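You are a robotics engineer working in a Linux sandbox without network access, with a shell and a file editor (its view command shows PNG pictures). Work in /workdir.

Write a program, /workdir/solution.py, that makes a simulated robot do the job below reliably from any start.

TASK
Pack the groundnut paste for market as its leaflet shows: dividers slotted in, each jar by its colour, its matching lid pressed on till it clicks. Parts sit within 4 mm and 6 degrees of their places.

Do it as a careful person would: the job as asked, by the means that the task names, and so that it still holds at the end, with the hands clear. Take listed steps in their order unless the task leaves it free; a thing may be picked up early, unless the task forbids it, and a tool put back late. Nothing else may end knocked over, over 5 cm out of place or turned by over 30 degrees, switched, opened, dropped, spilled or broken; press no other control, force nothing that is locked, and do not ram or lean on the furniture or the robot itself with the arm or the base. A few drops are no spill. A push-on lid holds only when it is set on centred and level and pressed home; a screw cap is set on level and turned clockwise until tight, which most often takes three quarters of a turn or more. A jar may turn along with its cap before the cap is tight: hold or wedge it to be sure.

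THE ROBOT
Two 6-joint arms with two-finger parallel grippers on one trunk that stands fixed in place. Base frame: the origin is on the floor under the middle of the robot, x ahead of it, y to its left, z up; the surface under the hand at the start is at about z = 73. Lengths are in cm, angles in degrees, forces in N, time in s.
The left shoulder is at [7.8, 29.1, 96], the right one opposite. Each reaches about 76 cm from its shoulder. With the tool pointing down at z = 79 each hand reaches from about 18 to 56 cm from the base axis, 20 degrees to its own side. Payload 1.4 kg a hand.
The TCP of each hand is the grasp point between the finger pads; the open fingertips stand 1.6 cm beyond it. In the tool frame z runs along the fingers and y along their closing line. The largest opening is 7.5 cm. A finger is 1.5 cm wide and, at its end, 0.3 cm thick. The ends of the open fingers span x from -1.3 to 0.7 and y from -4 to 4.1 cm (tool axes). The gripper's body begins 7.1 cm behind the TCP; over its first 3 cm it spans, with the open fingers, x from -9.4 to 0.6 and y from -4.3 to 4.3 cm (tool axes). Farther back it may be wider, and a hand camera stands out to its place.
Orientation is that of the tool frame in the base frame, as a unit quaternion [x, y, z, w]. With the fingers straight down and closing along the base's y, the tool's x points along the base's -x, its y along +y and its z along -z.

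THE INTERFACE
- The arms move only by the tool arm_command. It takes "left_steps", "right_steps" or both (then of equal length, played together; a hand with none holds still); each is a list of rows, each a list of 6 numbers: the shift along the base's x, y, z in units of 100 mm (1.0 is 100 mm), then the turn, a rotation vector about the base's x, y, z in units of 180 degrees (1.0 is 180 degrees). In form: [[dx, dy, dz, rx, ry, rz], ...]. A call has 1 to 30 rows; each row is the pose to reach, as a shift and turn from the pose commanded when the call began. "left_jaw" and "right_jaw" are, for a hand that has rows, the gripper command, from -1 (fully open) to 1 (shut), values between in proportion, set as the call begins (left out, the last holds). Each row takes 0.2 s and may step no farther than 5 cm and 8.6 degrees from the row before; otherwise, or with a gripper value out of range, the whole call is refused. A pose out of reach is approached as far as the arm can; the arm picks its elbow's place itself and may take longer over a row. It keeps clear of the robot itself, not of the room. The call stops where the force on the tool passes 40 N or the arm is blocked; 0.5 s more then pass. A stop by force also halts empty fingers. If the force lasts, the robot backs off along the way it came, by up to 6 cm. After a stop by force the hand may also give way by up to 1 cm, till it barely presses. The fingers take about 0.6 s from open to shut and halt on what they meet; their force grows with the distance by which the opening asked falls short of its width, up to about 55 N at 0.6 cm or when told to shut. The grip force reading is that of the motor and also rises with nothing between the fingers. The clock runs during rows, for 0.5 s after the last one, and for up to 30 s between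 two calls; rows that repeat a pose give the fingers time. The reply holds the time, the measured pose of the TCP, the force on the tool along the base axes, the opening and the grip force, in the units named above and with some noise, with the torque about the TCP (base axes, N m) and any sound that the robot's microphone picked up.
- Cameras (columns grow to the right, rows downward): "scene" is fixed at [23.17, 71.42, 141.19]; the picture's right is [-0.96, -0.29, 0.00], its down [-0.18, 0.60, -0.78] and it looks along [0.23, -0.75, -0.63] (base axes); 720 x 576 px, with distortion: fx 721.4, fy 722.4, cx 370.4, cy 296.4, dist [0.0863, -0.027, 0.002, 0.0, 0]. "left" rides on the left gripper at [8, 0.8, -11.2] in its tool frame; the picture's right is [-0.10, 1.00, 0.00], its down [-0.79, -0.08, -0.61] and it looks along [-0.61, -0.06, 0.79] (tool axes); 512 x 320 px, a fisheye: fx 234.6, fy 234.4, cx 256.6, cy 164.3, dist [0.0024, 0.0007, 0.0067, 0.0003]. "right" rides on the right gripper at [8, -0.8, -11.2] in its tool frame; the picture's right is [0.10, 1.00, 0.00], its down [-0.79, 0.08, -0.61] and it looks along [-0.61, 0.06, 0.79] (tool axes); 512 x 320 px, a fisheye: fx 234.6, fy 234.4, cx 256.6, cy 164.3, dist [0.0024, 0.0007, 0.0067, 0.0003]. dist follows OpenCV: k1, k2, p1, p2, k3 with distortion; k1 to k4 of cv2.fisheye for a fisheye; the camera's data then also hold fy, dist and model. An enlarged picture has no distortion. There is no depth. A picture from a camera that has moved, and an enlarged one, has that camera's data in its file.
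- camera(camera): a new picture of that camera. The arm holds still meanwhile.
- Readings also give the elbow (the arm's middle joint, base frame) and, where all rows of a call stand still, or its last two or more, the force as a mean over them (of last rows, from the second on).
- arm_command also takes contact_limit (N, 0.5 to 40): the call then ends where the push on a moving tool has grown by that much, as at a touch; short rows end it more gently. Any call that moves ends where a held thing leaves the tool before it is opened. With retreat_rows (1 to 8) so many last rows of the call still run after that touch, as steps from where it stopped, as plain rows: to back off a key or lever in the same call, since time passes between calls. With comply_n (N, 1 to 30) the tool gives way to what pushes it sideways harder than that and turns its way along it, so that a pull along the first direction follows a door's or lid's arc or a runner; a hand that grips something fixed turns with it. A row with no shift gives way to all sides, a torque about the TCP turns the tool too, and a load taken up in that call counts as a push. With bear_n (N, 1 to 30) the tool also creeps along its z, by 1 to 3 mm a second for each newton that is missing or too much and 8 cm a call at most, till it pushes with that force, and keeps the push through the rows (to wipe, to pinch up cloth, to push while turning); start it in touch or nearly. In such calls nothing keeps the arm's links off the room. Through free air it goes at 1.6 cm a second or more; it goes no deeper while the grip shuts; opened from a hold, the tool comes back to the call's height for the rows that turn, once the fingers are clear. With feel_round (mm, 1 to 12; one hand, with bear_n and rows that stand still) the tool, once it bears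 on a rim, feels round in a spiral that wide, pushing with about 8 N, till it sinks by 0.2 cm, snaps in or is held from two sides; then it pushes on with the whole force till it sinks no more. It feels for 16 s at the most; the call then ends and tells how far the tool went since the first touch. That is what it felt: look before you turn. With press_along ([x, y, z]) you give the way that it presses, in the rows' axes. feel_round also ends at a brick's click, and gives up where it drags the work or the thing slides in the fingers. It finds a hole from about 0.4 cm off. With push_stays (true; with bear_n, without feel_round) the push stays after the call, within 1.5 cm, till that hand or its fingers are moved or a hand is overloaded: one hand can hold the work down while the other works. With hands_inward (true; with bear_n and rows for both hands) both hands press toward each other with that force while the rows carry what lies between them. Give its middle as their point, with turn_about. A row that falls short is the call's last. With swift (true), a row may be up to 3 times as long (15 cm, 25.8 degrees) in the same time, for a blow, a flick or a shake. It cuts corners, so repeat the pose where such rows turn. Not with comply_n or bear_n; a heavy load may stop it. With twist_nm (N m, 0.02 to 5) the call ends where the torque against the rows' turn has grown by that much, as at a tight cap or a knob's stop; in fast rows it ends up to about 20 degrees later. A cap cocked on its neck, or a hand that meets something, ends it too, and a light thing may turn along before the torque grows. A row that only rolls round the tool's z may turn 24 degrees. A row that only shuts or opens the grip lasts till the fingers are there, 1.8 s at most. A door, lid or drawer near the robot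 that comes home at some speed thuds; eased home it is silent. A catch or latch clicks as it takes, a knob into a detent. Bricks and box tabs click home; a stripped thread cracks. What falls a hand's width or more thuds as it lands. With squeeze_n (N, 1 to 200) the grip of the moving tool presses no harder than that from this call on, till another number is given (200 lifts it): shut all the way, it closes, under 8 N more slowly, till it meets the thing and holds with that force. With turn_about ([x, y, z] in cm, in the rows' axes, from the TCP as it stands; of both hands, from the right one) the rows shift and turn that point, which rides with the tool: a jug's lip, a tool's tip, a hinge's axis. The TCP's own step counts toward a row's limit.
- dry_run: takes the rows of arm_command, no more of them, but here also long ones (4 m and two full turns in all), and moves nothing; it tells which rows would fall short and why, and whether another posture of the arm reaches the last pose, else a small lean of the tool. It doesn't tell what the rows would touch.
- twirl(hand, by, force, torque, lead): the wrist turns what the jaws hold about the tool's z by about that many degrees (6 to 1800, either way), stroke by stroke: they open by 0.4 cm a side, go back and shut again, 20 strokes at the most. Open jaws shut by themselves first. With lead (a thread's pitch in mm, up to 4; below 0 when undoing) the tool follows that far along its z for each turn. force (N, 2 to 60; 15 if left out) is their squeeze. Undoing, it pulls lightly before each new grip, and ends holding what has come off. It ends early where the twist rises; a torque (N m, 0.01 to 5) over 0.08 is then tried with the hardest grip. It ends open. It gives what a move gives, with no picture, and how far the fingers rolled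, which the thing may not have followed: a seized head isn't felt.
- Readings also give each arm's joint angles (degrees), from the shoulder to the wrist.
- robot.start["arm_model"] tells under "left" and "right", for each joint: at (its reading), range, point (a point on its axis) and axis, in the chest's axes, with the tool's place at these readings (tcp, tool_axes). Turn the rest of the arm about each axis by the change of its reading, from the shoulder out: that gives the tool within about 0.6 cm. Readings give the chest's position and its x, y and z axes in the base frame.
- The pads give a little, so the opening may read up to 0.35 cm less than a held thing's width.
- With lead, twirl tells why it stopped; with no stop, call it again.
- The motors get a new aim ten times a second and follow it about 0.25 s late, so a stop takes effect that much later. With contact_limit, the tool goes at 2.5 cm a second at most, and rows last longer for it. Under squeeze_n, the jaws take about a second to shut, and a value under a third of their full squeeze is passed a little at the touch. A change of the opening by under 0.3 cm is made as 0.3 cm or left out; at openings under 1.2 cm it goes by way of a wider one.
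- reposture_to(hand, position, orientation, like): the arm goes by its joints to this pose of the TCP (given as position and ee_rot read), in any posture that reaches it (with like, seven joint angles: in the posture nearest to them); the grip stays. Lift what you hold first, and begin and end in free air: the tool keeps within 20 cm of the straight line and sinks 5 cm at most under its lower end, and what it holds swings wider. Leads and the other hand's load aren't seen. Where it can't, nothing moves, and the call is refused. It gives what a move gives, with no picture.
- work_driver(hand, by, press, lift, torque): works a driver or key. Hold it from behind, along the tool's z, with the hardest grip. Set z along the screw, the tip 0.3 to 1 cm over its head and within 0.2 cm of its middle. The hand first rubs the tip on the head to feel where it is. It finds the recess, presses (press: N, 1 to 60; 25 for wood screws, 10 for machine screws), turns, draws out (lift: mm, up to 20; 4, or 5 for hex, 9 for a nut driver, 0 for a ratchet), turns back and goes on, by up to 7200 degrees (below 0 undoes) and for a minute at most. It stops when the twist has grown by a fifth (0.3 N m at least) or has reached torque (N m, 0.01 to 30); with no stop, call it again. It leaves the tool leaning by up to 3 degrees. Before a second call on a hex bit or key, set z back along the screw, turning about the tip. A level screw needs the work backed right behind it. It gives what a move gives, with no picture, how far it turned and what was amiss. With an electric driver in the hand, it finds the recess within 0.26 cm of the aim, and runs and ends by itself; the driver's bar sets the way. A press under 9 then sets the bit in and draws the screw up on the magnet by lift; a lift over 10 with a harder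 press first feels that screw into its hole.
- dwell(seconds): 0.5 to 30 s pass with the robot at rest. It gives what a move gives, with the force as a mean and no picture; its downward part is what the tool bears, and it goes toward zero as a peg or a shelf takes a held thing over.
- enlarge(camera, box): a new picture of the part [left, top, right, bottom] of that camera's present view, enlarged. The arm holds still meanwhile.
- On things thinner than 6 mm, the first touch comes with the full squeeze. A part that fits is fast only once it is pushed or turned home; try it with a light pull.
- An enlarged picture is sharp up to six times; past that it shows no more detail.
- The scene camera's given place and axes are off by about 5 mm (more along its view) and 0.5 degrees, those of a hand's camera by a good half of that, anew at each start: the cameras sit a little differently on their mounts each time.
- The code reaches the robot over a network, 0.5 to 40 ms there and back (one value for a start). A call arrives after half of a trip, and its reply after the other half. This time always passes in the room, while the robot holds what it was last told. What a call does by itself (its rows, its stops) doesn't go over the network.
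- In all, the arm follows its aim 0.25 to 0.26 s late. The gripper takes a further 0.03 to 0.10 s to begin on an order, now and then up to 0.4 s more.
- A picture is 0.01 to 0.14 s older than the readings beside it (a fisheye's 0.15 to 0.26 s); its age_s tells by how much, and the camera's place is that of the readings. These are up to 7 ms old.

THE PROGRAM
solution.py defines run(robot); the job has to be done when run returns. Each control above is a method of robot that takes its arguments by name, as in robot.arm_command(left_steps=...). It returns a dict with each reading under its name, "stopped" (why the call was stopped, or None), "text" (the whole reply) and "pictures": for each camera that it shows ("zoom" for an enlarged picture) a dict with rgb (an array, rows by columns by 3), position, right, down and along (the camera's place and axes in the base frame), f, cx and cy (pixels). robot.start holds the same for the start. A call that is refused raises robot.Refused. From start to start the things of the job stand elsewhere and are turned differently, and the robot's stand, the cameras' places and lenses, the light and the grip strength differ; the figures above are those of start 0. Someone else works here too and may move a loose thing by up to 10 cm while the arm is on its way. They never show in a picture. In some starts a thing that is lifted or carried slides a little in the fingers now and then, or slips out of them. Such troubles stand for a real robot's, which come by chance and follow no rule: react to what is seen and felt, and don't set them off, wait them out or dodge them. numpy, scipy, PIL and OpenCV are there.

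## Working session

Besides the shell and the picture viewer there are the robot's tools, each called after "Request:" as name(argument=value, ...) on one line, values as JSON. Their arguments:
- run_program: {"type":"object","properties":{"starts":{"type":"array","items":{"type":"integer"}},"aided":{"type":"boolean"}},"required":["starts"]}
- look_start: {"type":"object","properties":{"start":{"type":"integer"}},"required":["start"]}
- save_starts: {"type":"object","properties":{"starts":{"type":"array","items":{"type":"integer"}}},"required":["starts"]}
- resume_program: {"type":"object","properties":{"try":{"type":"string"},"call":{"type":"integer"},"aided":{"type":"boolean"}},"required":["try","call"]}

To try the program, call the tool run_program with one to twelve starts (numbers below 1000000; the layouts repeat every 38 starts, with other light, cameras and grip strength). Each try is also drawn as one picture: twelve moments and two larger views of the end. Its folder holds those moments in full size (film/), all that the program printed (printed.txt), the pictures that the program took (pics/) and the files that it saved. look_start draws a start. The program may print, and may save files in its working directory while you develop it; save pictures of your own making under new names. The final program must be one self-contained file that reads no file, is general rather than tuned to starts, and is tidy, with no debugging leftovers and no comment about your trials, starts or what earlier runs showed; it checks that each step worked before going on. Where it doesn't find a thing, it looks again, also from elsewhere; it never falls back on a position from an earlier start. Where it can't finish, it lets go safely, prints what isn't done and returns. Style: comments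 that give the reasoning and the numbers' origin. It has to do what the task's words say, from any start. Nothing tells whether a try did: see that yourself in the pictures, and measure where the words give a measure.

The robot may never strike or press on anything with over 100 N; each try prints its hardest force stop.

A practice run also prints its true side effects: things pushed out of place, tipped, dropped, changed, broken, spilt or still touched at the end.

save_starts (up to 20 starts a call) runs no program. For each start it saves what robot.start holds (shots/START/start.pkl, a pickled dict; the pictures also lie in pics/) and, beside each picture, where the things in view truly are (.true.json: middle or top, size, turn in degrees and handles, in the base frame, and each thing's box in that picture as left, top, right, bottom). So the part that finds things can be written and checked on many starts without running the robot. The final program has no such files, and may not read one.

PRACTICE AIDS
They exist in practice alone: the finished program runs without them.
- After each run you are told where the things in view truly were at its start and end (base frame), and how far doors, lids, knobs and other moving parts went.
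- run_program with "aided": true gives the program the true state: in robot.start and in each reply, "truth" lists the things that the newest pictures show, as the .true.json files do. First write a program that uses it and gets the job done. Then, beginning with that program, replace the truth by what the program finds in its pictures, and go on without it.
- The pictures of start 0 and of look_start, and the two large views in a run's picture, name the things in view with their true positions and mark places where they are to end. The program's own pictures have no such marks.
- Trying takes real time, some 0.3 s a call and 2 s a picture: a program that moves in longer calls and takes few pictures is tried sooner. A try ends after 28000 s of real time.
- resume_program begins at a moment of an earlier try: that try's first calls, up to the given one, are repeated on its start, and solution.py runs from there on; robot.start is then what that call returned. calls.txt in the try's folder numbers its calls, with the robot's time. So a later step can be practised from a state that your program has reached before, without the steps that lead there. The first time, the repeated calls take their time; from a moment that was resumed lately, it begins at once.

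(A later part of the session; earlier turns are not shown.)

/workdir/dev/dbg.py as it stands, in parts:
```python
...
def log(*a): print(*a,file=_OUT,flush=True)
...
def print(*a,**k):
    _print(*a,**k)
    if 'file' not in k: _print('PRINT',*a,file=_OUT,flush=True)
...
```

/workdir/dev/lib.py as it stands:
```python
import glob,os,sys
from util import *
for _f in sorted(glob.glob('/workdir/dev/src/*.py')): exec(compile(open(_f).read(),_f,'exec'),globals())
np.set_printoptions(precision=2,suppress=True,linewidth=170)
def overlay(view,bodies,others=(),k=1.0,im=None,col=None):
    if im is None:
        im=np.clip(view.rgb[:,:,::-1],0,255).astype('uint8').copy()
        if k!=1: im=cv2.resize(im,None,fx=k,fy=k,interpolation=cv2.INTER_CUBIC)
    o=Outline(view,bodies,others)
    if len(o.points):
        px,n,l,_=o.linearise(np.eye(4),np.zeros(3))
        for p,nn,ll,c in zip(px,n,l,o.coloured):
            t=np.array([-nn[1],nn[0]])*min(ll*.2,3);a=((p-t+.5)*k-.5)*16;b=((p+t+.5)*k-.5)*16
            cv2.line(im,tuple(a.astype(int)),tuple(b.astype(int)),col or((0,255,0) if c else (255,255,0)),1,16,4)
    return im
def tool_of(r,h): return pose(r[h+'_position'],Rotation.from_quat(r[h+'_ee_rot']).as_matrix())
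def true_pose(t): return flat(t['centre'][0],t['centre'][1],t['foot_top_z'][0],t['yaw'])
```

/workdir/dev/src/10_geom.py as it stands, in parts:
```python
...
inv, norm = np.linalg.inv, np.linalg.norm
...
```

```bash
cd /workdir/dev; cat > t_in.py <<'E'
from off import *
E=[];F=[]
for r in sorted(glob.glob('/workdir/runs/04[678]_*')+glob.glob('/workdir/runs/039_*')):
    import re
    I=[l for l in open(r+'/log.txt') if l.startswith('INSPECT') and 'j[' not in l and 'c[' in l]
    for l in I:
        for e,t in re.findall(r'c\[([-\d ]+)\]\[([-\d ]+)\]',l): E.append((*np.array(e.split(),float)[:2],*np.array(t.split(),float)))
    if I:
        A=np.array([(*np.array(e.split(),float)[:2],*np.array(t.split(),float)) for e,t in re.findall(r'c\[([-\d ]+)\]\[([-\d ]+)\]',I[-1])])
        print(r[-11:],len(I),'max true',norm(A[:,2:],axis=1).max().round(1),'max err',norm(A[:,2:]-A[:,:2],axis=1).max().round(1),end=' | ')
E=np.array(E);d=E[:,2:]-E[:,:2];print('\n',len(E),d.mean(0),d.std(0),np.percentile(norm(d,axis=1),[50,90,99,100]))
n=norm(E[:,:2],axis=1);t=norm(E[:,2:],axis=1)
for lo,hi in((0,1.1),(1.1,1.9),(1.9,2.1),(2.1,2.5),(2.5,3.1),(3.1,9)):
    m=(n>=lo)&(n<hi);print(lo,hi,m.sum(),t[m].mean().round(1),t[m].max().round(1))
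print('slope',(E[:,:2]*E[:,2:]).sum()/(E[:,:2]**2).sum())
E
python3 t_in.py; grep -n "JUDGE" -B22 dbg.py | head -40
```

```text
039_start10 4 max true 2.2 max err 2.2 | 039_start12 2 max true 2.0 max err 2.0 | 039_start14 2 max true 3.6 max err 2.2 | 039_start16 3 max true 1.4 max err 1.4 | 039_start17 2 max true 3.6 max err 2.2 | 039_start19 1 max true 3.6 max err 1.4 | 039_start22 2 max true 2.2 max err 1.0 | /039_start3 2 max true 2.2 max err 1.0 | /039_start8 2 max true 2.2 max err 1.0 | 046_start21 2 max true 2.2 max err 1.4 | 046_start23 2 max true 2.2 max err 1.0 | 046_start27 3 max true 2.0 max err 2.2 | 046_start28 2 max true 2.8 max err 1.0 | 046_start29 2 max true 2.2 max err 1.4 | 046_start30 2 max true 2.2 max err 1.4 | 047_start18 3 max true 3.2 max err 1.4 | 047_start20 2 max true 2.8 max err 1.0 | 047_start34 2 max true 3.0 max err 1.4 | 047_start35 3 max true 2.8 max err 1.4 | 047_start36 3 max true 2.2 max err 3.6 | 048_start18 2 max true 3.0 max err 1.0 | /048_start2 2 max true 2.2 max err 1.0 | 048_start22 2 max true 2.2 max err 1.4 | 048_start24 4 max true 2.2 max err 1.0 | 048_start25 2 max true 3.2 max err 1.0 | 048_start26 3 max true 1.4 max err 1.4 | 048_start37 2 max true 2.2 max err 2.2 | 
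 378 [-0.08 -0.23] [0.73 0.76] [1.   1.41 2.24 3.61]
0 1.1 106 1.1 3.2
1.1 1.9 71 1.6 3.6
1.9 2.1 40 2.3 4.0
2.1 2.5 62 2.2 3.6
2.5 3.1 38 3.0 4.5
3.1 9 61 3.7 5.0
slope 0.9847494553376906
89-def _l(self,wide=False):
90-    v=_look(self,wide);b=_B[0]
91-    if len(b.things)>10 and not wide:
92-        f=sys._getframe(1);snap(b,'L',arm=self.name,joints=v.joints,opening=self.opening,truth=_truth(),who=(f.f_code.co_name,f.f_back.f_code.co_name,f.f_back.f_back.f_code.co_name),pushed=f.f_locals.get('pushed'),N=_N[0])
93-    return v
94-Arm.look=_l
95-def _true_misfit(s):
96-    L=_truth();k=s.thing.kind
97-    C=[flat(*t['centre'][:2],t['foot_top_z'][0],t['yaw']) for t in L if 'crate' in t['name']]
98-    def near(kind,p): return min((t for t in L if kind in t['name'] and 'rack' not in t['name']),key=lambda t:norm(t['centre']-p),default=None)
99-    h=(3.1 if k=='capped' else s.thing.height/2);t=near('jar' if k=='capped' else k,apply(s.thing.T,h*UP))
100-    if not C or not t: return ''
101-    P=C[0]@s.seat
102-    if s.jar: P[:3,3]=near('jar',apply(s.jar.T,3.1*UP))['centre']+UP*(LID_SEAT-3.1)
103-    return f"TRUE {apply(inv(P),t['centre'])-h*UP} tilt {t['tilt']} dz {np.diff(t['foot_top_z'])[0]-2*h:.1f} EST {apply(inv(s.place)@s.thing.T,h*UP)-h*UP}"
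104-def judge(robot):
105-    if not robot.truth: return
106-    b=_B[0];a=b.arms[1]
107-    try: list(lookouts(b,[a],[(10,0,0)]))
108-    except Exception as e: log('judge',e)
109-    L=robot.truth;L=L['things'] if isinstance(L,dict) else L
110-    C=[flat(*t['centre'][:2],TABLE,t['yaw']) for t in L if 'crate' in t['name']]
111:    if not C: return log('JUDGE no crate')
112-    o='';n=0
113-    for t in L:
114-        k=[k for k in('long','short','lid','jar') if k in t['name']]
115-        if not k or 'rack' in t['name']: continue
116-        k=k[0];p=apply(inv(C[0]),t['centre'])-UP*{'jar':JAR_H,'lid':LID_H}.get(k,BOARD_H)/2
117-        e=min((p-s[:3,3] for st in STEPS if st[0]==k for s in st[2]),key=norm)
118-        if norm(e)<3: n+=1;o+=f' {k[0]}{norm(e[:2])*10:.0f}/{e[2]*10:.0f}'+('!' if norm(e)>.37 else '')
119:    log('JUDGE',n,o);park(a)
```

```bash
cd /workdir/dev && cp -r src src_bak8 && wc -l src/*.py && cat src/00_head.py src/10_geom.py src/20_shapes.py
```

```text
    21 src/00_head.py
   209 src/10_geom.py
   132 src/20_shapes.py
   258 src/30_vision.py
   108 src/35_search.py
   240 src/40_arm.py
   190 src/50_world.py
   192 src/60_plan.py
   292 src/70_survey.py
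   437 src/80_skills.py
   319 src/85_fetch.py
   174 src/90_job.py
  2572 total
"""Pack a market crate of groundnut paste as its leaflet shows.

The order is the leaflet's: the long divider, the two short ones, the red jars
along the red wall, the yellow jars along the yellow wall, the red lids, the
yellow lids.

The slots leave 1 mm of play, while the hands truly lie up to 1 cm and 6 degrees
from their readings. So the scene camera only gives a rough map, and every grasp
and every setting down is steered by the hand's own camera, which sees the held
part and its place in one picture. Lengths are in cm and angles in degrees.
"""
import contextlib
import copy
import itertools

import cv2
import numpy as np
from scipy.optimize import linear_sum_assignment
from scipy.spatial import ConvexHull
from scipy.spatial.transform import Rotation


# ---------------------------------------------------------------------------
# Rigid poses, as 4 x 4 matrices
# ---------------------------------------------------------------------------

UP = np.array([0.0, 0.0, 1.0])
inv, norm = np.linalg.inv, np.linalg.norm


def sin(angle):
    return np.sin(np.radians(angle))


def cos(angle):
    return np.cos(np.radians(angle))


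def wrap(angle):
    return (angle + 180.0) % 360.0 - 180.0


def bearing(v):
    return np.degrees(np.arctan2(v[1], v[0]))


def toward(angle):
    return np.array([cos(angle), sin(angle), 0.0])


def unit(v):
    return v / np.maximum(norm(v, axis=-1, keepdims=True), 1e-9)


def turn(axis, angle):
    """Rotation matrix about the x, y or z axis (0, 1 or 2)."""
    i, j = (axis + 1) % 3, (axis + 2) % 3
    R = np.eye(3)
    R[i, i] = R[j, j] = cos(angle)
    R[j, i] = sin(angle)
    R[i, j] = -R[j, i]
    return R


def rotation(vector):
    return Rotation.from_rotvec(vector, degrees=True).as_matrix()


def rotvec(R):
    return Rotation.from_matrix(R).as_rotvec(degrees=True)


def pose(p=(0, 0, 0), R=np.eye(3)):
    T = np.eye(4)
    T[:3, :3], T[:3, 3] = R, p
    return T


def flat(x, y, z, yaw=0.0):
    return pose((x, y, z), turn(2, yaw))


def apply(T, points):
    return np.asarray(points, float) @ T[:3, :3].T + T[:3, 3]


def shifted(T, shift):
    return pose(shift) @ T


def raised(T, height):
    return shifted(T, UP * height)


def yaw_of(T):
    return bearing(T[:3, 0])


def tilt_of(T):
    return np.degrees(np.arccos(np.clip(T[2, 2], -1, 1)))


def twist(v, pivot):
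    """The motion that turns by v[:3] about the pivot and shifts by v[3:]."""
    R = rotation(v[:3])
    return pose(pivot + v[3:] - R @ pivot, R)


def between(A, B, t):
    R = rotation(t * rotvec(B[:3, :3] @ A[:3, :3].T)) @ A[:3, :3]
    return pose(A[:3, 3] + t * (B[:3, 3] - A[:3, 3]), R)


def gap(A, B):
    """Distance and angle between two poses."""
    return norm(B[:3, 3] - A[:3, 3]), norm(rotvec(B[:3, :3] @ A[:3, :3].T))


def righting(axis):
    """The smallest rotation that sets this axis upright."""
    about = np.cross(axis, UP)
    return rotation(unit(about) * np.degrees(np.arctan2(norm(about), axis[2])))


# ---------------------------------------------------------------------------
# Solids: each can be hit by rays and can list points along its edges
# ---------------------------------------------------------------------------

EDGE_STEP = 0.45


class Block:
    """A convex solid with flat faces, whose edges are rounded by `bevel`.

    With a `seam` of 1 or -1 its top or bottom face joins another block without a visible edge.
    """

    def __init__(self, corners, stuff, bevel=0.0, seam=0):
        self.corners = np.array(corners, float)
        self.stuff = self.top = stuff
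        self.planes = np.unique(ConvexHull(self.corners).equations.round(6), axis=0)
        on = abs(self.corners @ self.planes[:, :3].T + self.planes[:, 3]) < 1e-4
        rows = []
        for a, b in itertools.combinations(range(len(self.corners)), 2):
            faces = self.planes[on[a] & on[b], :3]
            if len(faces) == 2 and faces[0] @ faces[1] < 0.9 and (faces[:, 2] * seam).max() < 0.9:
                span = self.corners[b] - self.corners[a]
                n = round(norm(span) / EDGE_STEP)
                # Only the short edges across a board tell where it ends, so they count threefold.
                spots = (np.arange(n) + 0.5) / n if n > 1 else (0.28, 0.5, 0.72)
                rows += [(self.corners[a] + span * spot, unit(span), *faces, np.full(3, bevel)) for spot in spots]
        self._edges = np.array(rows).transpose(1, 0, 2)

    def edges(self, eye):
        """Points, tangents, the normals of the two faces that meet there, and the rounding."""
        return self._edges

    def hit(self, eye, rays):
        """Distance along each ray to the solid (inf for a miss), and the normal there."""
        slope = rays @ self.planes[:, :3].T
        slope[abs(slope) < 1e-9] = 1e-9
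        t = -(self.planes[:, :3] @ eye + self.planes[:, 3]) / slope
        entries = np.where(slope < 0, t, -np.inf)
        enter, leave = entries.max(1), np.where(slope > 0, t, np.inf).min(1)
        return np.where((enter < leave) & (enter > 0), enter, np.inf), self.planes[entries.argmax(1), :3]

    def distance(self, points):
        return (points @ self.planes[:, :3].T + self.planes[:, 3]).max(1)


def box(xs, ys, zs, stuff, bevel=0.0, seam=0):
    return Block(list(itertools.product(xs, ys, zs)), stuff, bevel, seam)


class Drum:
    """An upright cylinder round the z axis."""

    def __init__(self, radius, zs, stuff, top=None, bevel=(0.0, 0.0)):
        self.radius, self.zs, self.stuff, self.top, self.bevel = radius, zs, stuff, top or stuff, bevel
        self.corners = np.array(list(itertools.product((-radius, radius), (-radius, radius), zs)))

    def edges(self, eye):
        around = np.array([toward(a) for a in np.arange(0, 360, 9)])
        rows = [(self.radius * n + z * UP, np.cross(UP, n), n, sign * UP, np.full(3, bevel))
                for z, sign, bevel in zip(self.zs, (-1, 1), self.bevel) for n in around]
        if norm(eye[:2]) > self.radius:
            half = np.degrees(np.arccos(self.radius / norm(eye[:2])))
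            count = round((self.zs[1] - self.zs[0]) / EDGE_STEP)
            for n in (toward(bearing(eye) + half), toward(bearing(eye) - half)):
                for i in range(count):
                    z = self.zs[0] + (self.zs[1] - self.zs[0]) * (i + 0.5) / count
                    rows.append((self.radius * n + z * UP, UP, n, n, np.zeros(3)))
        return np.array(rows).transpose(1, 0, 2)

    def hit(self, eye, rays):
        a = np.maximum((rays[:, :2] ** 2).sum(1), 1e-12)
        b = rays[:, :2] @ eye[:2]
        square = b * b - a * (eye[:2] @ eye[:2] - self.radius ** 2)
        root = np.sqrt(np.maximum(square, 0))
        climb = np.where(abs(rays[:, 2]) < 1e-9, 1e-9, rays[:, 2])
        caps = (np.array(self.zs)[:, None] - eye[2]) / climb
        side, cap = (-b - root) / a, caps.min(0)
        enter, leave = np.maximum(side, cap), np.minimum((-b + root) / a, caps.max(0))
        normal = np.where((cap > side)[:, None], -np.sign(climb)[:, None] * UP,
                          unit((eye + rays * side[:, None]) * [1, 1, 0]))
        return np.where((square > 0) & (enter < leave) & (enter > 0), enter, np.inf), normal

    def distance(self, points):
        return np.maximum(norm(points[:, :2], axis=1) - self.radius,
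                          np.maximum(self.zs[0] - points[:, 2], points[:, 2] - self.zs[1]))


class Placed:
    """A solid in another pose, all in the stuff of its side."""

    def __init__(self, T, solid):
        self.T, self.solid, self.corners = T, solid, apply(T, solid.corners)
        self.stuff = self.top = solid.stuff

    def edges(self, eye):
        points, *directions, bevel = self.solid.edges(apply(inv(self.T), eye))
        return apply(self.T, points), *(direction @ self.T[:3, :3].T for direction in directions), bevel

    def hit(self, eye, rays):
        far, normal = self.solid.hit(apply(inv(self.T), eye), rays @ self.T[:3, :3])
        return far, normal @ self.T[:3, :3].T

    def distance(self, points):
        return self.solid.distance(apply(inv(self.T), points))


# ---------------------------------------------------------------------------
# The things of the job. Their sizes were measured in enlarged pictures.
# ---------------------------------------------------------------------------

TABLE = 73.0
# The crate: x runs along it, y toward its red wall, z up from the table.
CRATE_X, CRATE_Y, RIM = 10.7, 7.4, 4.6
WALL, LINER, FLOOR, SLOT = 0.6, 0.5, 0.8, 0.8
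CROSS_X = 3.3           # the short dividers' slots lie this far from the middle
CELL_X, CELL_Y = 6.6, 3.3
# Dividers: x runs along them, z up from their lower edge.
LONG, SHORT, BOARD, BOARD_H = 20.0, 13.4, 0.6, 3.6
LENGTH = {"long": LONG, "short": SHORT}
RACK_PITCH, RACK_FLOOR = 4.2, 0.8
JAR_R, JAR_H, NECK_R, FOIL_R, SHOULDER, LABEL = 2.7, 6.2, 2.35, 2.17, 4.95, (1.3, 4.55)
LID_R, LID_H = 2.7, 1.6
# A fallen jar: x runs toward its mouth, z up from what it lies on. This is the jar's own frame in that one.
LYING = pose((-JAR_H / 2, 0, JAR_R), turn(1, 90))
LID_SEAT = 5.0          # a lid that is home has its lower edge at the jar's shoulder
# The leaflet is an A3 sheet that leans back by 30 degrees; x runs away from the robot.
LEAFLET_Y, LEAFLET_BACK, LEAFLET_H = 21.0, 15.0, 26.0
# The arms stand on a slab; dry runs gave its front and its top, and how wide a berth a shoulder needs.
SLAB_X, SLAB_Z, SHOULDER_R = 16.7, 84.7, 7.0

# Each stuff's colour as log(R/G) and log(G/B): these hardly change with the
# light, and only the difference between two stuffs is ever used.
STUFFS = {
    "table": (0.28, 0.10), "wood": (0.30, 0.35), "pale": (0.20, 0.30), "red": (1.15, -0.15),
    "yellow": (0.25, 1.45), "paste": (0.48, 0.75), "foil": (0.0, -0.15), "dark": (0.0, -0.15),
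    "paper": (0.0, -0.1), "hidden": (0.0, 0.0),
}
STUFF_ID = {name: i for i, name in enumerate(STUFFS)}
CHROMA = np.array(list(STUFFS.values()))


def crate_shape():
    x, y, zs = CRATE_X - WALL, CRATE_Y - WALL, (FLOOR, RIM)
    parts = [box((-CRATE_X, CRATE_X), (-CRATE_Y, CRATE_Y), (0, FLOOR), "wood", 0.05)]
    for s, paint in ((1, "red"), (-1, "yellow")):
        parts.append(box((-CRATE_X, CRATE_X), (s * y, s * CRATE_Y), zs, paint, 0.05))
        parts.append(box((s * x, s * CRATE_X), (-y, y), zs, "wood", 0.05))
        for xs in ((-x, -CROSS_X - SLOT / 2), (-CROSS_X + SLOT / 2, CROSS_X - SLOT / 2), (CROSS_X + SLOT / 2, x)):
            parts.append(box(xs, (s * (y - LINER), s * y), zs, "wood", 0.1))
        for ys in ((LINER - y, -SLOT / 2), (SLOT / 2, y - LINER)):
            parts.append(box((s * (x - LINER), s * x), ys, zs, "wood", 0.1))
    return parts


def divider_shape(length, stuff="pale"):
    """The long one is notched twice from above, a short one once from below."""
    ys, half, end = (-BOARD / 2, BOARD / 2), BOARD_H / 2, length / 2
    notches, whole, cut, side = ((-CROSS_X, CROSS_X), (0, half), (half, BOARD_H), 1) if length == LONG else \
        ((0,), (half, BOARD_H), (0, half), -1)
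    stops = [-end] + [x + s * SLOT / 2 for x in notches for s in (-1, 1)] + [end]
    teeth = [box(xs, ys, cut, stuff, seam=-side) for xs in zip(stops[::2], stops[1::2])]
    return [box((-end, end), ys, whole, stuff, seam=side)] + teeth


def jar_shape(colour):
    return [Drum(JAR_R, (0, LABEL[0]), "paste", bevel=(0.15, 0)), Drum(JAR_R, LABEL, colour),
            Drum(JAR_R, (LABEL[1], SHOULDER), "paste", bevel=(0, 0.2)),
            Drum(NECK_R, (SHOULDER, JAR_H - 0.01), "paste", bevel=(0, 0.2)),
            Drum(FOIL_R, (JAR_H - 0.01, JAR_H), "paste", "foil")]


def lid_shape(colour):
    return [Drum(LID_R, (0, LID_H), colour, bevel=(0.05, 0.1))]


def capped_shape(colour):
    return jar_shape(colour)[:3] + [Drum(LID_R, (LID_SEAT, LID_SEAT + LID_H), colour, bevel=(0.05, 0.1))]


def rack_shape():
    rails = [box((-5, 5), (k * RACK_PITCH + s * 0.4, k * RACK_PITCH + s * 0.9), (RACK_FLOOR, 1.8), "table")
             for k in (-1, 0, 1) for s in (-1, 1)]
    return [box((-5, 5), (-5.5, 5.5), (0, RACK_FLOOR), "table")] + rails


CRATE = crate_shape()
SLAB_MASK = box((0, SLAB_X + 0.6), (-60, 60), (TABLE, SLAB_Z), "hidden")
LEAFLET = [Block([(x, s * LEAFLET_Y, z) for x, z in ((0, 0), (LEAFLET_BACK, 0), (LEAFLET_BACK, LEAFLET_H))
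                  for s in (-1, 1)], "paper")]
SHAPES = {"crate": lambda _: CRATE, "leaflet": lambda _: LEAFLET, "rack": lambda _: rack_shape(),
          "long": lambda _: divider_shape(LONG), "short": lambda _: divider_shape(SHORT),
          "jar": jar_shape, "lid": lid_shape, "capped": capped_shape,
          # The foil of a lying jar mirrors the brown table.
          "fallen": lambda colour: [Placed(LYING, solid) for solid in jar_shape(colour)[:4]],
          # Only for planning: a piece of the crate's wall, and the room that all jars will take up.
          "wall": lambda _: [], "load": lambda _: []}
ROUND = ("jar", "lid", "capped")
# Plainer solids, for keeping clear of things.
HULLS = {
    "crate": [box((-CRATE_X, CRATE_X), (-CRATE_Y, CRATE_Y), (0, FLOOR), "wood")]
    + [box((-CRATE_X, CRATE_X), (s * CRATE_Y, s * (CRATE_Y - WALL - LINER)), (0, RIM), "wood") for s in (-1, 1)]
    + [box((s * CRATE_X, s * (CRATE_X - WALL - LINER)), (-CRATE_Y, CRATE_Y), (0, RIM), "wood") for s in (-1, 1)],
    "leaflet": LEAFLET,
    "rack": [box((-5, 5), (-5.5, 5.5), (0, 1.8), "wood")],
    "long": [box((-LONG / 2, LONG / 2), (-BOARD / 2, BOARD / 2), (0, BOARD_H), "pale")],
    "short": [box((-SHORT / 2, SHORT / 2), (-BOARD / 2, BOARD / 2), (0, BOARD_H), "pale")],
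    "jar": [Drum(JAR_R, (0, JAR_H), "paste")],
    "fallen": [Placed(LYING, Drum(JAR_R, (0, JAR_H), "paste"))],
    "lid": [Drum(LID_R, (0, LID_H), "paste")],
    "capped": [Drum(JAR_R, (0, LID_SEAT + LID_H), "paste")],
    "wall": [box((-1, 1), (-0.5, 0.5), (0, RIM), "wood")],
    "load": [box((-CELL_X - JAR_R, CELL_X + JAR_R), (-CELL_Y - JAR_R, CELL_Y + JAR_R), (0, FLOOR + LID_SEAT + LID_H), "paste")],
}


def finger_shape(side, stuff, grow=0.0):
    """A finger in tool axes with its pad on the plane y = 0, as a tip and a root.

    Each level gives z, the far end of the finger along x, and its thickness. A mask
    is grown all round, except for the gap through which a divider's far end shows.
    """
    levels = [(1.55, -0.4, 0.25, -1), (-1.3, -3.1, 0.8, 0), (-5.3, -8.0, 2.4, 2.7), (-6.4, -9.2, 2.4, 2.7)]
    rings = [[(x, side * y, z + (grow if z > 0 else 0)) for x in (0.65 + grow, back - grow) for y in (inner * grow, thick + grow)]
             for z, back, thick, inner in levels]
    return [Block(rings[0] + rings[1], stuff), Block(rings[1] + rings[2] + rings[3], stuff)]


PINCH = (0.0, 0.0, 0.8)     # where the pads meet what they hold
FINGERS = {side: finger_shape(side, "dark") for side in (-1, 1)}
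FINGER_MASKS = {side: finger_shape(side, "hidden", 0.15) for side in (-1, 1)}
PALM_MASK = [box((-9.4, 0.9), (-6.4, 6.4), (-25, -6.0), "hidden")]


def hand_mask(tool, opening):
    """The bodies by which a hand hides things from its own camera."""
    return [(tool, PALM_MASK)] + [(tool @ pose((0, s * opening / 2, 0)), FINGER_MASKS[s]) for s in (-1, 1)]
```

```bash
cd /workdir/dev && cat src/30_vision.py src/35_search.py
```

```text
# ---------------------------------------------------------------------------
# Fitting solids to pictures
# ---------------------------------------------------------------------------

class View:
    """A picture with its camera's pose (x right, y down, z along)."""

    def __init__(self, picture):
        axes = np.array([picture["right"], picture["down"], picture["along"]], float).T
        self.T = pose(picture["position"], Rotation.from_matrix(axes).as_matrix())
        self.f = np.array([picture["f"], picture.get("fy", picture["f"])], float)
        self.centre = np.array([picture["cx"], picture["cy"]], float)
        self.dist, self.model = picture.get("dist"), picture.get("model")
        self.rgb = cv2.GaussianBlur(np.asarray(picture["rgb"], np.float32), (0, 0), 0.7)
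        self.size = np.array(self.rgb.shape[1::-1])
        # Of a hand's camera: the arm's joint readings, and the bodies of the hand.
        self.joints, self.hand = None, []

    def project(self, points):
        """Pixels of points of the base frame; those behind the camera land far outside."""
        Y = apply(inv(self.T), points)
        xy = Y[..., :2] / np.maximum(Y[..., 2:], 0.05)
        r2 = np.minimum((xy ** 2).sum(-1, keepdims=True), 400)
        if self.model == "fisheye":
            angle = np.arctan(np.sqrt(r2))
            xy = unit(xy) * angle * (1 + sum(k * angle ** (2 * i + 2) for i, k in enumerate(self.dist)))
        elif self.dist is not None:
            k1, k2, p1, p2, k3 = self.dist
            r2, x, y = np.minimum(r2, 1), xy[..., :1], xy[..., 1:]
            xy = xy * (1 + k1 * r2 + k2 * r2 ** 2 + k3 * r2 ** 3) + np.concatenate(
                [2 * p1 * x * y + p2 * (r2 + 2 * x * x), p1 * (r2 + 2 * y * y) + 2 * p2 * x * y], -1)
        return np.where(Y[..., 2:] > 0.5, xy * self.f + self.centre, -1e4)

    def carried(self, tool, bodies):
        """This view in the frame of the tool that took it, with the bodies that then stood round."""
        view = copy.copy(self)
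        view.T, view.hand = inv(tool) @ self.T, [(inv(tool) @ T, solids) for T, solids in self.hand + bodies]
        return view

    def inside(self, pixels, margin=0):
        return ((pixels >= margin) & (pixels <= self.size - 1 - margin)).all(-1)


def sample(image, pixels):
    """The image's values at an array of pixels (any shape, x and y last)."""
    flat_pixels = pixels.reshape(-1, 2).astype(np.float32)
    # cv2.remap takes maps of under 32767 rows and columns, so they are folded.
    padded = np.zeros((-(-len(flat_pixels) // 1024) * 1024, 2), np.float32)
    padded[:len(flat_pixels)] = flat_pixels
    values = cv2.remap(image, padded.reshape(-1, 1024, 2), None, cv2.INTER_LINEAR, borderMode=cv2.BORDER_REPLICATE)
    return values.reshape(len(padded), -1)[:len(flat_pixels)].reshape(pixels.shape[:-1] + image.shape[2:])


def features(rgb):
    """Log brightness and the two log colour ratios; the 8 calms the grain of dark pixels."""
    r, g, b = np.moveaxis(np.log(rgb + 8.0), -1, 0)
    return np.stack([(r + g) / 2, r - g, g - b], -1)


def cast(scene, eye, rays):
    """What each ray meets first in a scene of (pose, solids): distance, stuff, normal, index of the body."""
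    far = np.full(len(rays), np.inf)
    stuff, normal, body = np.zeros(len(rays), int), np.tile(UP, (len(rays), 1)), np.full(len(rays), -1)
    for index, (T, solids) in enumerate(scene):
        local_eye, local_rays = apply(inv(T), eye), rays @ T[:3, :3]
        for solid in solids:
            t, n = solid.hit(local_eye, local_rays)
            nearer = t < far
            if nearer.any():
                far[nearer], normal[nearer], body[nearer] = t[nearer], n[nearer] @ T[:3, :3].T, index
                stuff[nearer] = np.where(n[nearer, 2] > 0.9, STUFF_ID[solid.top], STUFF_ID[solid.stuff])
    return far, stuff, normal, body


class Outline:
    """The edges of some bodies that a view should show, and the change of colour across each."""

    def __init__(self, view, bodies, others):
        eye = view.T[:3, 3]
        points, tangents, outward = [], [], []
        for T, solids in bodies:
            local_eye = apply(inv(T), eye)
            for solid in solids:
                X, t, n1, n2, bevel = solid.edges(local_eye)
                sight = unit(X - local_eye)
                front1, front2 = (n1 * sight).sum(1) < 1e-3, (n2 * sight).sum(1) < 1e-3
                # A rounded edge shows where the line of sight grazes it or, seen
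                # from the front, in the middle of its rounding.
                out = unit(np.cross(sight, t))
                out *= np.sign((out * (n1 + n2)).sum(1))[:, None]
                out = np.where((front1 & front2)[:, None], unit(n1 + n2), out)
                X, corner = X + bevel * (out - n1 - n2), X + 0.02 * (n1 + n2)
                points.append(apply(T, X[front1 | front2]))
                tangents.append(t[front1 | front2] @ T[:3, :3].T)
                outward.append(apply(T, corner[front1 | front2]))
        X, t, corner = np.vstack(points), np.vstack(tangents), np.vstack(outward)
        scene = list(bodies) + list(others) + view.hand
        keep = np.flatnonzero(view.inside(view.project(X), 4))
        keep = keep[cast(scene, eye, unit(corner[keep] - eye))[0] > norm(corner[keep] - eye, axis=1) - 0.2]
        # Coinciding edges of touching solids count once.
        keep = keep[np.unique(np.round(np.c_[X[keep] / 0.12, abs(t[keep]) * 2]), axis=0, return_index=True)[1]]
        X, t = X[keep], t[keep]
        depth = norm(X - eye, axis=1)
        across = np.cross(unit(X - eye), t)
        slant = norm(across, axis=1)
        aside = unit(across) * np.maximum(0.09, 1.5 * depth / view.f[0])[:, None]
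        (far_a, stuff_a, normal_a, body_a), (far_b, stuff_b, normal_b, body_b) = (
            cast(scene, eye, unit(X + s * aside - eye)) for s in (-1, 1))
        own = ((body_a >= 0) & (body_a < len(bodies))) | ((body_b >= 0) & (body_b < len(bodies)))
        with np.errstate(invalid="ignore"):
            differs = (stuff_a != stuff_b) | ((normal_a * normal_b).sum(1) < 0.6) | (abs(far_a - far_b) > 1.5)
        keep = (own & differs & (np.minimum(far_a, far_b) > depth - 2.0) & (slant > 0.2)
                & (stuff_a != STUFF_ID["hidden"]) & (stuff_b != STUFF_ID["hidden"]))
        self.view, self.points, self.tangents, self.aside = view, X[keep], t[keep], aside[keep]
        self.step = CHROMA[stuff_b[keep]] - CHROMA[stuff_a[keep]]
        self.coloured = norm(self.step, axis=1) > 0.4
        # Bare wood is brighter than the table and the fingers; elsewhere the sign is unknown.
        light = [np.isin(s[keep], (STUFF_ID["pale"], STUFF_ID["wood"])) for s in (stuff_a, stuff_b)]
        pale_top = [(s[keep] == STUFF_ID["pale"]) & (n[keep, 2] > 0.8) for s, n in ((stuff_a, normal_a), (stuff_b, normal_b))]
        dark = [s[keep] == STUFF_ID["dark"] for s in (stuff_a, stuff_b)]
        self.sign = np.sign(pale_top[1] * 1.0 - pale_top[0] + (light[1] & dark[0]) - (light[0] & dark[1]))

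    def linearise(self, motion, pivot):
        """Pixels, edge normals, edge lengths and the pixels' change with a further twist."""
        X = apply(motion, self.points)
        pixels = self.view.project(X)
        along = self.view.project(X + self.tangents @ motion[:3, :3].T * 0.05) - pixels
        normals = unit(along[:, ::-1] * [-1, 1])
        normals *= np.sign(((self.view.project(X + self.aside) - pixels) * normals).sum(1))[:, None]
        change = np.stack([(self.view.project(apply(twist(e * 0.01, pivot), X)) - pixels) / 0.01 for e in np.eye(6)], -1)
        return pixels, normals, norm(along, axis=1) * EDGE_STEP / 0.05, change

    def match(self, jump):
        """How well a jump of features (..., edges, 3) suits each edge, from 0 to 1."""
        size = np.maximum((self.step ** 2).sum(1), 1e-6)
        by_colour = np.clip((jump[..., 1:] * self.step).sum(-1) / size / 0.5, 0, 1)
        contrast = np.where(self.sign == 0, norm(jump, axis=-1), jump[..., 0] * self.sign)
        return np.where(self.coloured, by_colour, np.clip(contrast / 0.3, 0, 1) * np.where(self.sign == 0, 0.4, 0.7))

    def peaks(self, pixels, normals, lengths, reach):
        """The four best steps of colour across each edge within reach: offsets (px) and weights."""
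        offsets = np.arange(-reach - 3, reach + 4)
        along = normals[:, ::-1] * [-1, 1] * np.minimum(lengths, 14)[:, None]
        grid = (pixels[:, None, None] + offsets[:, None, None] * normals[:, None, None]
                + np.linspace(-0.4, 0.4, 5)[:, None] * along[:, None, None])
        profile = sample(self.view.rgb, grid).mean(2)
        slope = norm(profile[:, 2:] - profile[:, :-2], axis=-1)[:, 1:-1]
        before, here, after = slope[:, :-2], slope[:, 1:-1], slope[:, 2:]
        tone = features(profile)
        weight = self.match((tone[:, 5:-1] - tone[:, 1:-5]).transpose(1, 0, 2)).T
        weight = weight * ((here >= before) & (here > after)) * self.view.inside(grid[:, 3:-3, 2], 2)
        exact = offsets[3:-3] + np.clip(0.5 * (after - before) / np.maximum(2 * here - before - after, 1e-6), -0.5, 0.5)
        best = np.argsort(-weight, 1)[:, :4]
        return np.take_along_axis(exact, best, 1), np.take_along_axis(weight, best, 1)


class Fit:
    """Finds the common motion of some bodies that lays their edges on those in the views.

    The motion is a twist about the pivot. `spread` (6 x k) holds its independent
    standard deviations as columns, so a fit can be tied to a plane or an axis.
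    `others` are bodies that stay put and only hide things or lie behind them.
    """

    def __init__(self, views, bodies, others, pivot, spread, seed=0):
        self.views, self.bodies, self.others, self.pivot, self.spread = views, bodies, others, pivot, spread
        self.z = np.zeros(spread.shape[1])      # the motion, in units of the spread's columns
        self.cov = np.eye(len(self.z))
        self.score, self.count = 0.0, 0         # the share and the number of the edge pieces that were found
        self._search(np.random.default_rng(seed))
        for reach in (7, 4):
            self._refine(reach)

    @property
    def motion(self):
        return twist(self.spread @ self.z, self.pivot)

    def _outlines(self):
        moved = [(self.motion @ T, solids) for T, solids in self.bodies]
        return [o for o in (Outline(view, moved, self.others) for view in self.views) if len(o.points)]

    def _linearise(self, outline):
        pixels, normals, lengths, change = outline.linearise(np.eye(4), self.pivot + (self.spread @ self.z)[3:])
        return pixels, normals, lengths, change @ self.spread

    def _search(self, rng):
        """Cross-entropy search: draw motions, keep the best, and look at ever finer detail."""
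        root = np.eye(len(self.z)) * 1.3
        tones = {id(view): features(view.rgb) for view in self.views}
        for stage in range(9):
            if stage % 3 == 0:
                start = self.z
                found = [(o, *self._linearise(o)) for o in self._outlines()]
            if not found:
                return
            draws = self.z + rng.standard_normal((400, len(self.z))) @ root.T
            draws[0] = self.z
            total, edges = np.zeros(len(draws)), 0
            for outline, pixels, normals, _, change in found:
                scatter = np.median(norm(np.einsum("ni,nij->nj", normals, change) @ root, axis=1))
                width = float(np.clip(scatter * 0.35, 1.5, 7))
                tone = cv2.GaussianBlur(tones[id(outline.view)], (0, 0), width * 0.6)
                at = pixels + (change @ (draws - start).T).transpose(2, 0, 1)
                jump = sample(tone, at + width * normals) - sample(tone, at - width * normals)
                total += (outline.match(jump) * outline.view.inside(at)).sum(1)
                edges += len(pixels)
            total = total / edges - 0.002 * (draws ** 2).sum(1)
            best = draws[np.argsort(-total)[:30]]
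            self.z = best[:12].mean(0)
            root = np.linalg.cholesky(0.8 * np.atleast_2d(np.cov(best.T)) + 0.2 * root @ root.T)

    def _refine(self, reach):
        """Least squares on the nearest suitable steps of colour, with a window that narrows."""
        rows, offsets, weights, ideal = [], [], [], []
        for outline in self._outlines():
            pixels, normals, lengths, change = self._linearise(outline)
            offset, weight = outline.peaks(pixels, normals, lengths, reach)
            rows.append(np.einsum("ni,nij->nj", normals, change))
            offsets.append(offset)
            weights.append(weight)
            ideal.append(np.where(outline.coloured, 1.0, np.where(outline.sign == 0, 0.4, 0.7)))
        if not rows:
            self.score, self.count = 0.0, 0
            return
        J, offset, weight, ideal = np.vstack(rows), np.vstack(offsets), np.vstack(weights), np.concatenate(ideal)
        step = np.zeros(len(self.z))
        for window in np.geomspace(reach / 2, 0.9, 8):
            miss = offset - (J @ step)[:, None]
            share = weight * np.exp(-0.5 * (miss / window) ** 2)
            trust = share.max(1) * share.sum(1) / (share.sum(1) + 0.05) / max(window, 1.2) ** 2
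            target = (share * offset).sum(1) / np.maximum(share.sum(1), 1e-9)
            info = J.T @ (J * trust[:, None]) + np.eye(len(self.z))
            step = np.linalg.solve(info, J.T @ (trust * target) - self.z)
        self.z, self.cov = self.z + step, inv(info)
        found = (weight * (abs(offset - (J @ step)[:, None]) < 1.6)).max(1)
        self.score, self.count = found.sum() / (ideal.sum() + 2), int((found > 0.2).sum())


def spread(turns, shifts):
    """Independent deviations about and along the base's axes, as columns; zeros are left out."""
    columns = np.diag(np.r_[np.broadcast_to(turns, 3), np.broadcast_to(shifts, 3)].astype(float))
    return columns[:, columns.any(0)]


def best_fit(views, bodies, others, pivot, spreads, enough):
    """Fits within ever wider spreads until the score is enough. Gives the best fit and its spread's index.

    Too narrow a spread may lay the edges on neighbouring ones, which shows as a
    middling score or as a motion of many standard deviations.
    """
    ranked = []
    for index, columns in enumerate(spreads):
        fit = Fit(views, bodies, others, pivot, columns, index)
        ranked.append((fit.score - 0.004 * max(0, fit.z @ fit.z - 9) - 0.02 * index, fit, index))
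        if ranked[-1][0] > enough:
            break
    return max(ranked, key=lambda entry: entry[0])[1:]


# ---------------------------------------------------------------------------
# Searching the whole bench for likely places, which a fit then has to confirm
# ---------------------------------------------------------------------------

GRID = 0.4
# All of the table that an arm can reach, and a little more.
GROUND = np.dstack(np.meshgrid(np.arange(10, 90, GRID), np.arange(-52, 52, GRID), [TABLE], indexing="ij"))


def strip(first, last, y):
    return [(x, y) for x in np.arange(first, last + 0.01, GRID)]


def rings(*radii):
    return [radius * toward(a)[:2] for radius in radii for a in range(0, 360, 15)]


def signs(thing, *load):
    """What a thing looks like from above: (look, height, spots, the share of them that must look so)."""
    kind, colour = thing.kind, thing.colour
    if kind in ("lid", "capped"):
        return [(colour, thing.height, rings(0.8, 1.6, 2.3), 1.0), ("not " + colour, thing.height, rings(3.3), 0.7)]
    if kind == "jar":
        # Rays to the plane of the label's lower edge cross the label on the near side only.
        return [("grey", JAR_H, rings(0.7, 1.3, 1.8), 1.0), ("not grey", JAR_H, rings(2.7), 1.0),
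                (colour, LABEL[0] + 0.3, rings(1.7, 2.4), 0.3)]
    if kind == "fallen":
        # Its lettered label, between the paste at both ends, seems to lie a little over its axis.
        top, across = thing.T[2, 3] - TABLE + JAR_R + 1, np.linspace(-1.6, 1.6, 5)
        return [(colour, top, [spot for y in across for spot in strip(-1.2, 1.2, y)], 0.8),
                ("not " + colour, top, [(x, y / 2) for x in (-2.8, 2.8) for y in across], 0.9)]
    if kind == "crate":
        x, y = CRATE_X - 0.5, CRATE_Y - WALL / 2
        return [("near red", RIM, strip(-x, x, y), 1.0), ("near yellow", RIM, strip(-x, x, -y), 1.0),
                ("not near red", RIM, strip(-x - 4, -x - 2, y) + strip(x + 2, x + 4, y) + strip(-x, x, y - 3), 1.0),
                ("not near yellow", RIM, strip(-x, x, 3 - y) + strip(-x, x, -y - 5), 1.0)]
    if kind == "leaflet":
        edge = [(0, y) for y in np.arange(-LEAFLET_Y, LEAFLET_Y, GRID)]
        beyond = [(0.6, s * (LEAFLET_Y + y)) for s in (-1, 1) for y in (0.8, 1.2, 1.6)]
        return [("paper", 0.3, np.add(edge, (0.6, 0)), 1.0), ("not paper", 0, np.add(edge, (-0.6, 0)), 1.0),
                ("not paper", 0.3, beyond, 1.0)]
    # A rack shows by the top edges of the dividers in it.
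    top, edges, beside = RACK_FLOOR + BOARD_H, [], []
    for divider in load:
        half, y = LENGTH[divider.kind] / 2 - 0.3, (inv(thing.T) @ divider.T)[1, 3]
        edges.append(("near pale", top, strip(-half, half, y), 1.0))
        beside += strip(-half, half, y + 1.4) + strip(-half, half, y - 1.4)
        edges.append(("not pale", top, [(s * (half + x), y) for s in (-1, 1) for x in (1.5, 3.0)], 0.7))
    return edges + [("not pale", top, beside, 0.45)]


class Overview:
    """Lays a view onto level planes and slides the signs of a thing over them."""

    def __init__(self, view):
        self.view = view
        # Colours are judged against the table's, which takes out the light and the camera's cast.
        tone, pixels = features(view.rgb), view.project(GROUND[30:140:3, 40:220:3])
        ground = sample(tone, pixels[view.inside(pixels)])
        ground = ground[ground[:, 1] > 0.1]
        light, red, yellow = np.moveaxis(tone - (np.median(ground, 0) if len(ground) else 0), -1, 0)

        def over(value, low, high):
            return np.clip((value - low) / (high - low), 0, 1).astype(np.float32)

        # The limits lie halfway between the colours measured on the table and on each stuff.
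        grey = over(-red, 0.07, 0.17) * over(-yellow, 0.03, 0.15)
        # In the robot's shadow a board is still a thin line that is lighter than what lies beside it.
        lighter = np.maximum(light, cv2.morphologyEx(light, cv2.MORPH_TOPHAT, np.ones((9, 9))) * 1.2)
        self.looks = {"red": over(red, 0.2, 0.4) * over(-yellow, -0.4, -0.2), "yellow": over(yellow, 0.35, 0.6),
                      "grey": grey, "paper": grey * over(light, 0.3, 0.6),
                      "pale": over(lighter, 0.3, 0.55) * over(yellow, -0.15, -0.05) * over(-yellow, -0.7, -0.5)}

    def layer(self, look, height):
        pixels = self.view.project(GROUND + height * UP)
        words = look.split()
        layer = sample(self.looks[words[-1]], pixels) * self.view.inside(pixels)
        if "near" in words:
            layer = cv2.dilate(layer, np.ones((3, 3)))
        return 1 - layer if "not" in words else layer

    def propose(self, family):
        """The likeliest poses of the first of these things, best first, as (likeness, pose)."""
        kind = family[0].kind
        groups = [(self.layer(look, height), np.array(spots), share) for look, height, spots, share in signs(*family)]
        yaws = {"leaflet": range(-8, 9), "fallen": range(0, 180, 10)}.get(kind, (0,) if kind in ROUND else range(-180, 180, 4))
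        best, best_yaw = np.zeros(GROUND.shape[:2], np.float32), np.zeros(GROUND.shape[:2])
        for yaw in yaws:
            likeness = 1.0
            for layer, spots, share in groups:
                cells = np.rint(spots @ turn(2, yaw)[:2, :2].T / GRID).astype(int)
                reach = abs(cells).max()
                kernel = np.zeros((2 * reach + 1,) * 2, np.float32)
                np.add.at(kernel, tuple((cells + reach).T), 1 / len(cells))
                likeness = likeness * np.minimum(cv2.filter2D(layer, -1, kernel, borderType=cv2.BORDER_CONSTANT) / share, 1)
            best_yaw[likeness > best] = yaw
            best = np.maximum(best, likeness)
        found = []
        while len(found) < 6 and best.max() > 0.25:
            spot = GROUND.reshape(-1, 3)[best.argmax()]
            away = norm(GROUND - spot, axis=-1)
            # The middle of a flat peak.
            peak = GROUND[(away < 1.5) & (best > 0.95 * best.max())].mean(0)
            found.append((best.max(), flat(*peak[:2], family[0].T[2, 3], best_yaw.flat[best.argmax()])))
            best[away < 3.5] = 0
        return found
```

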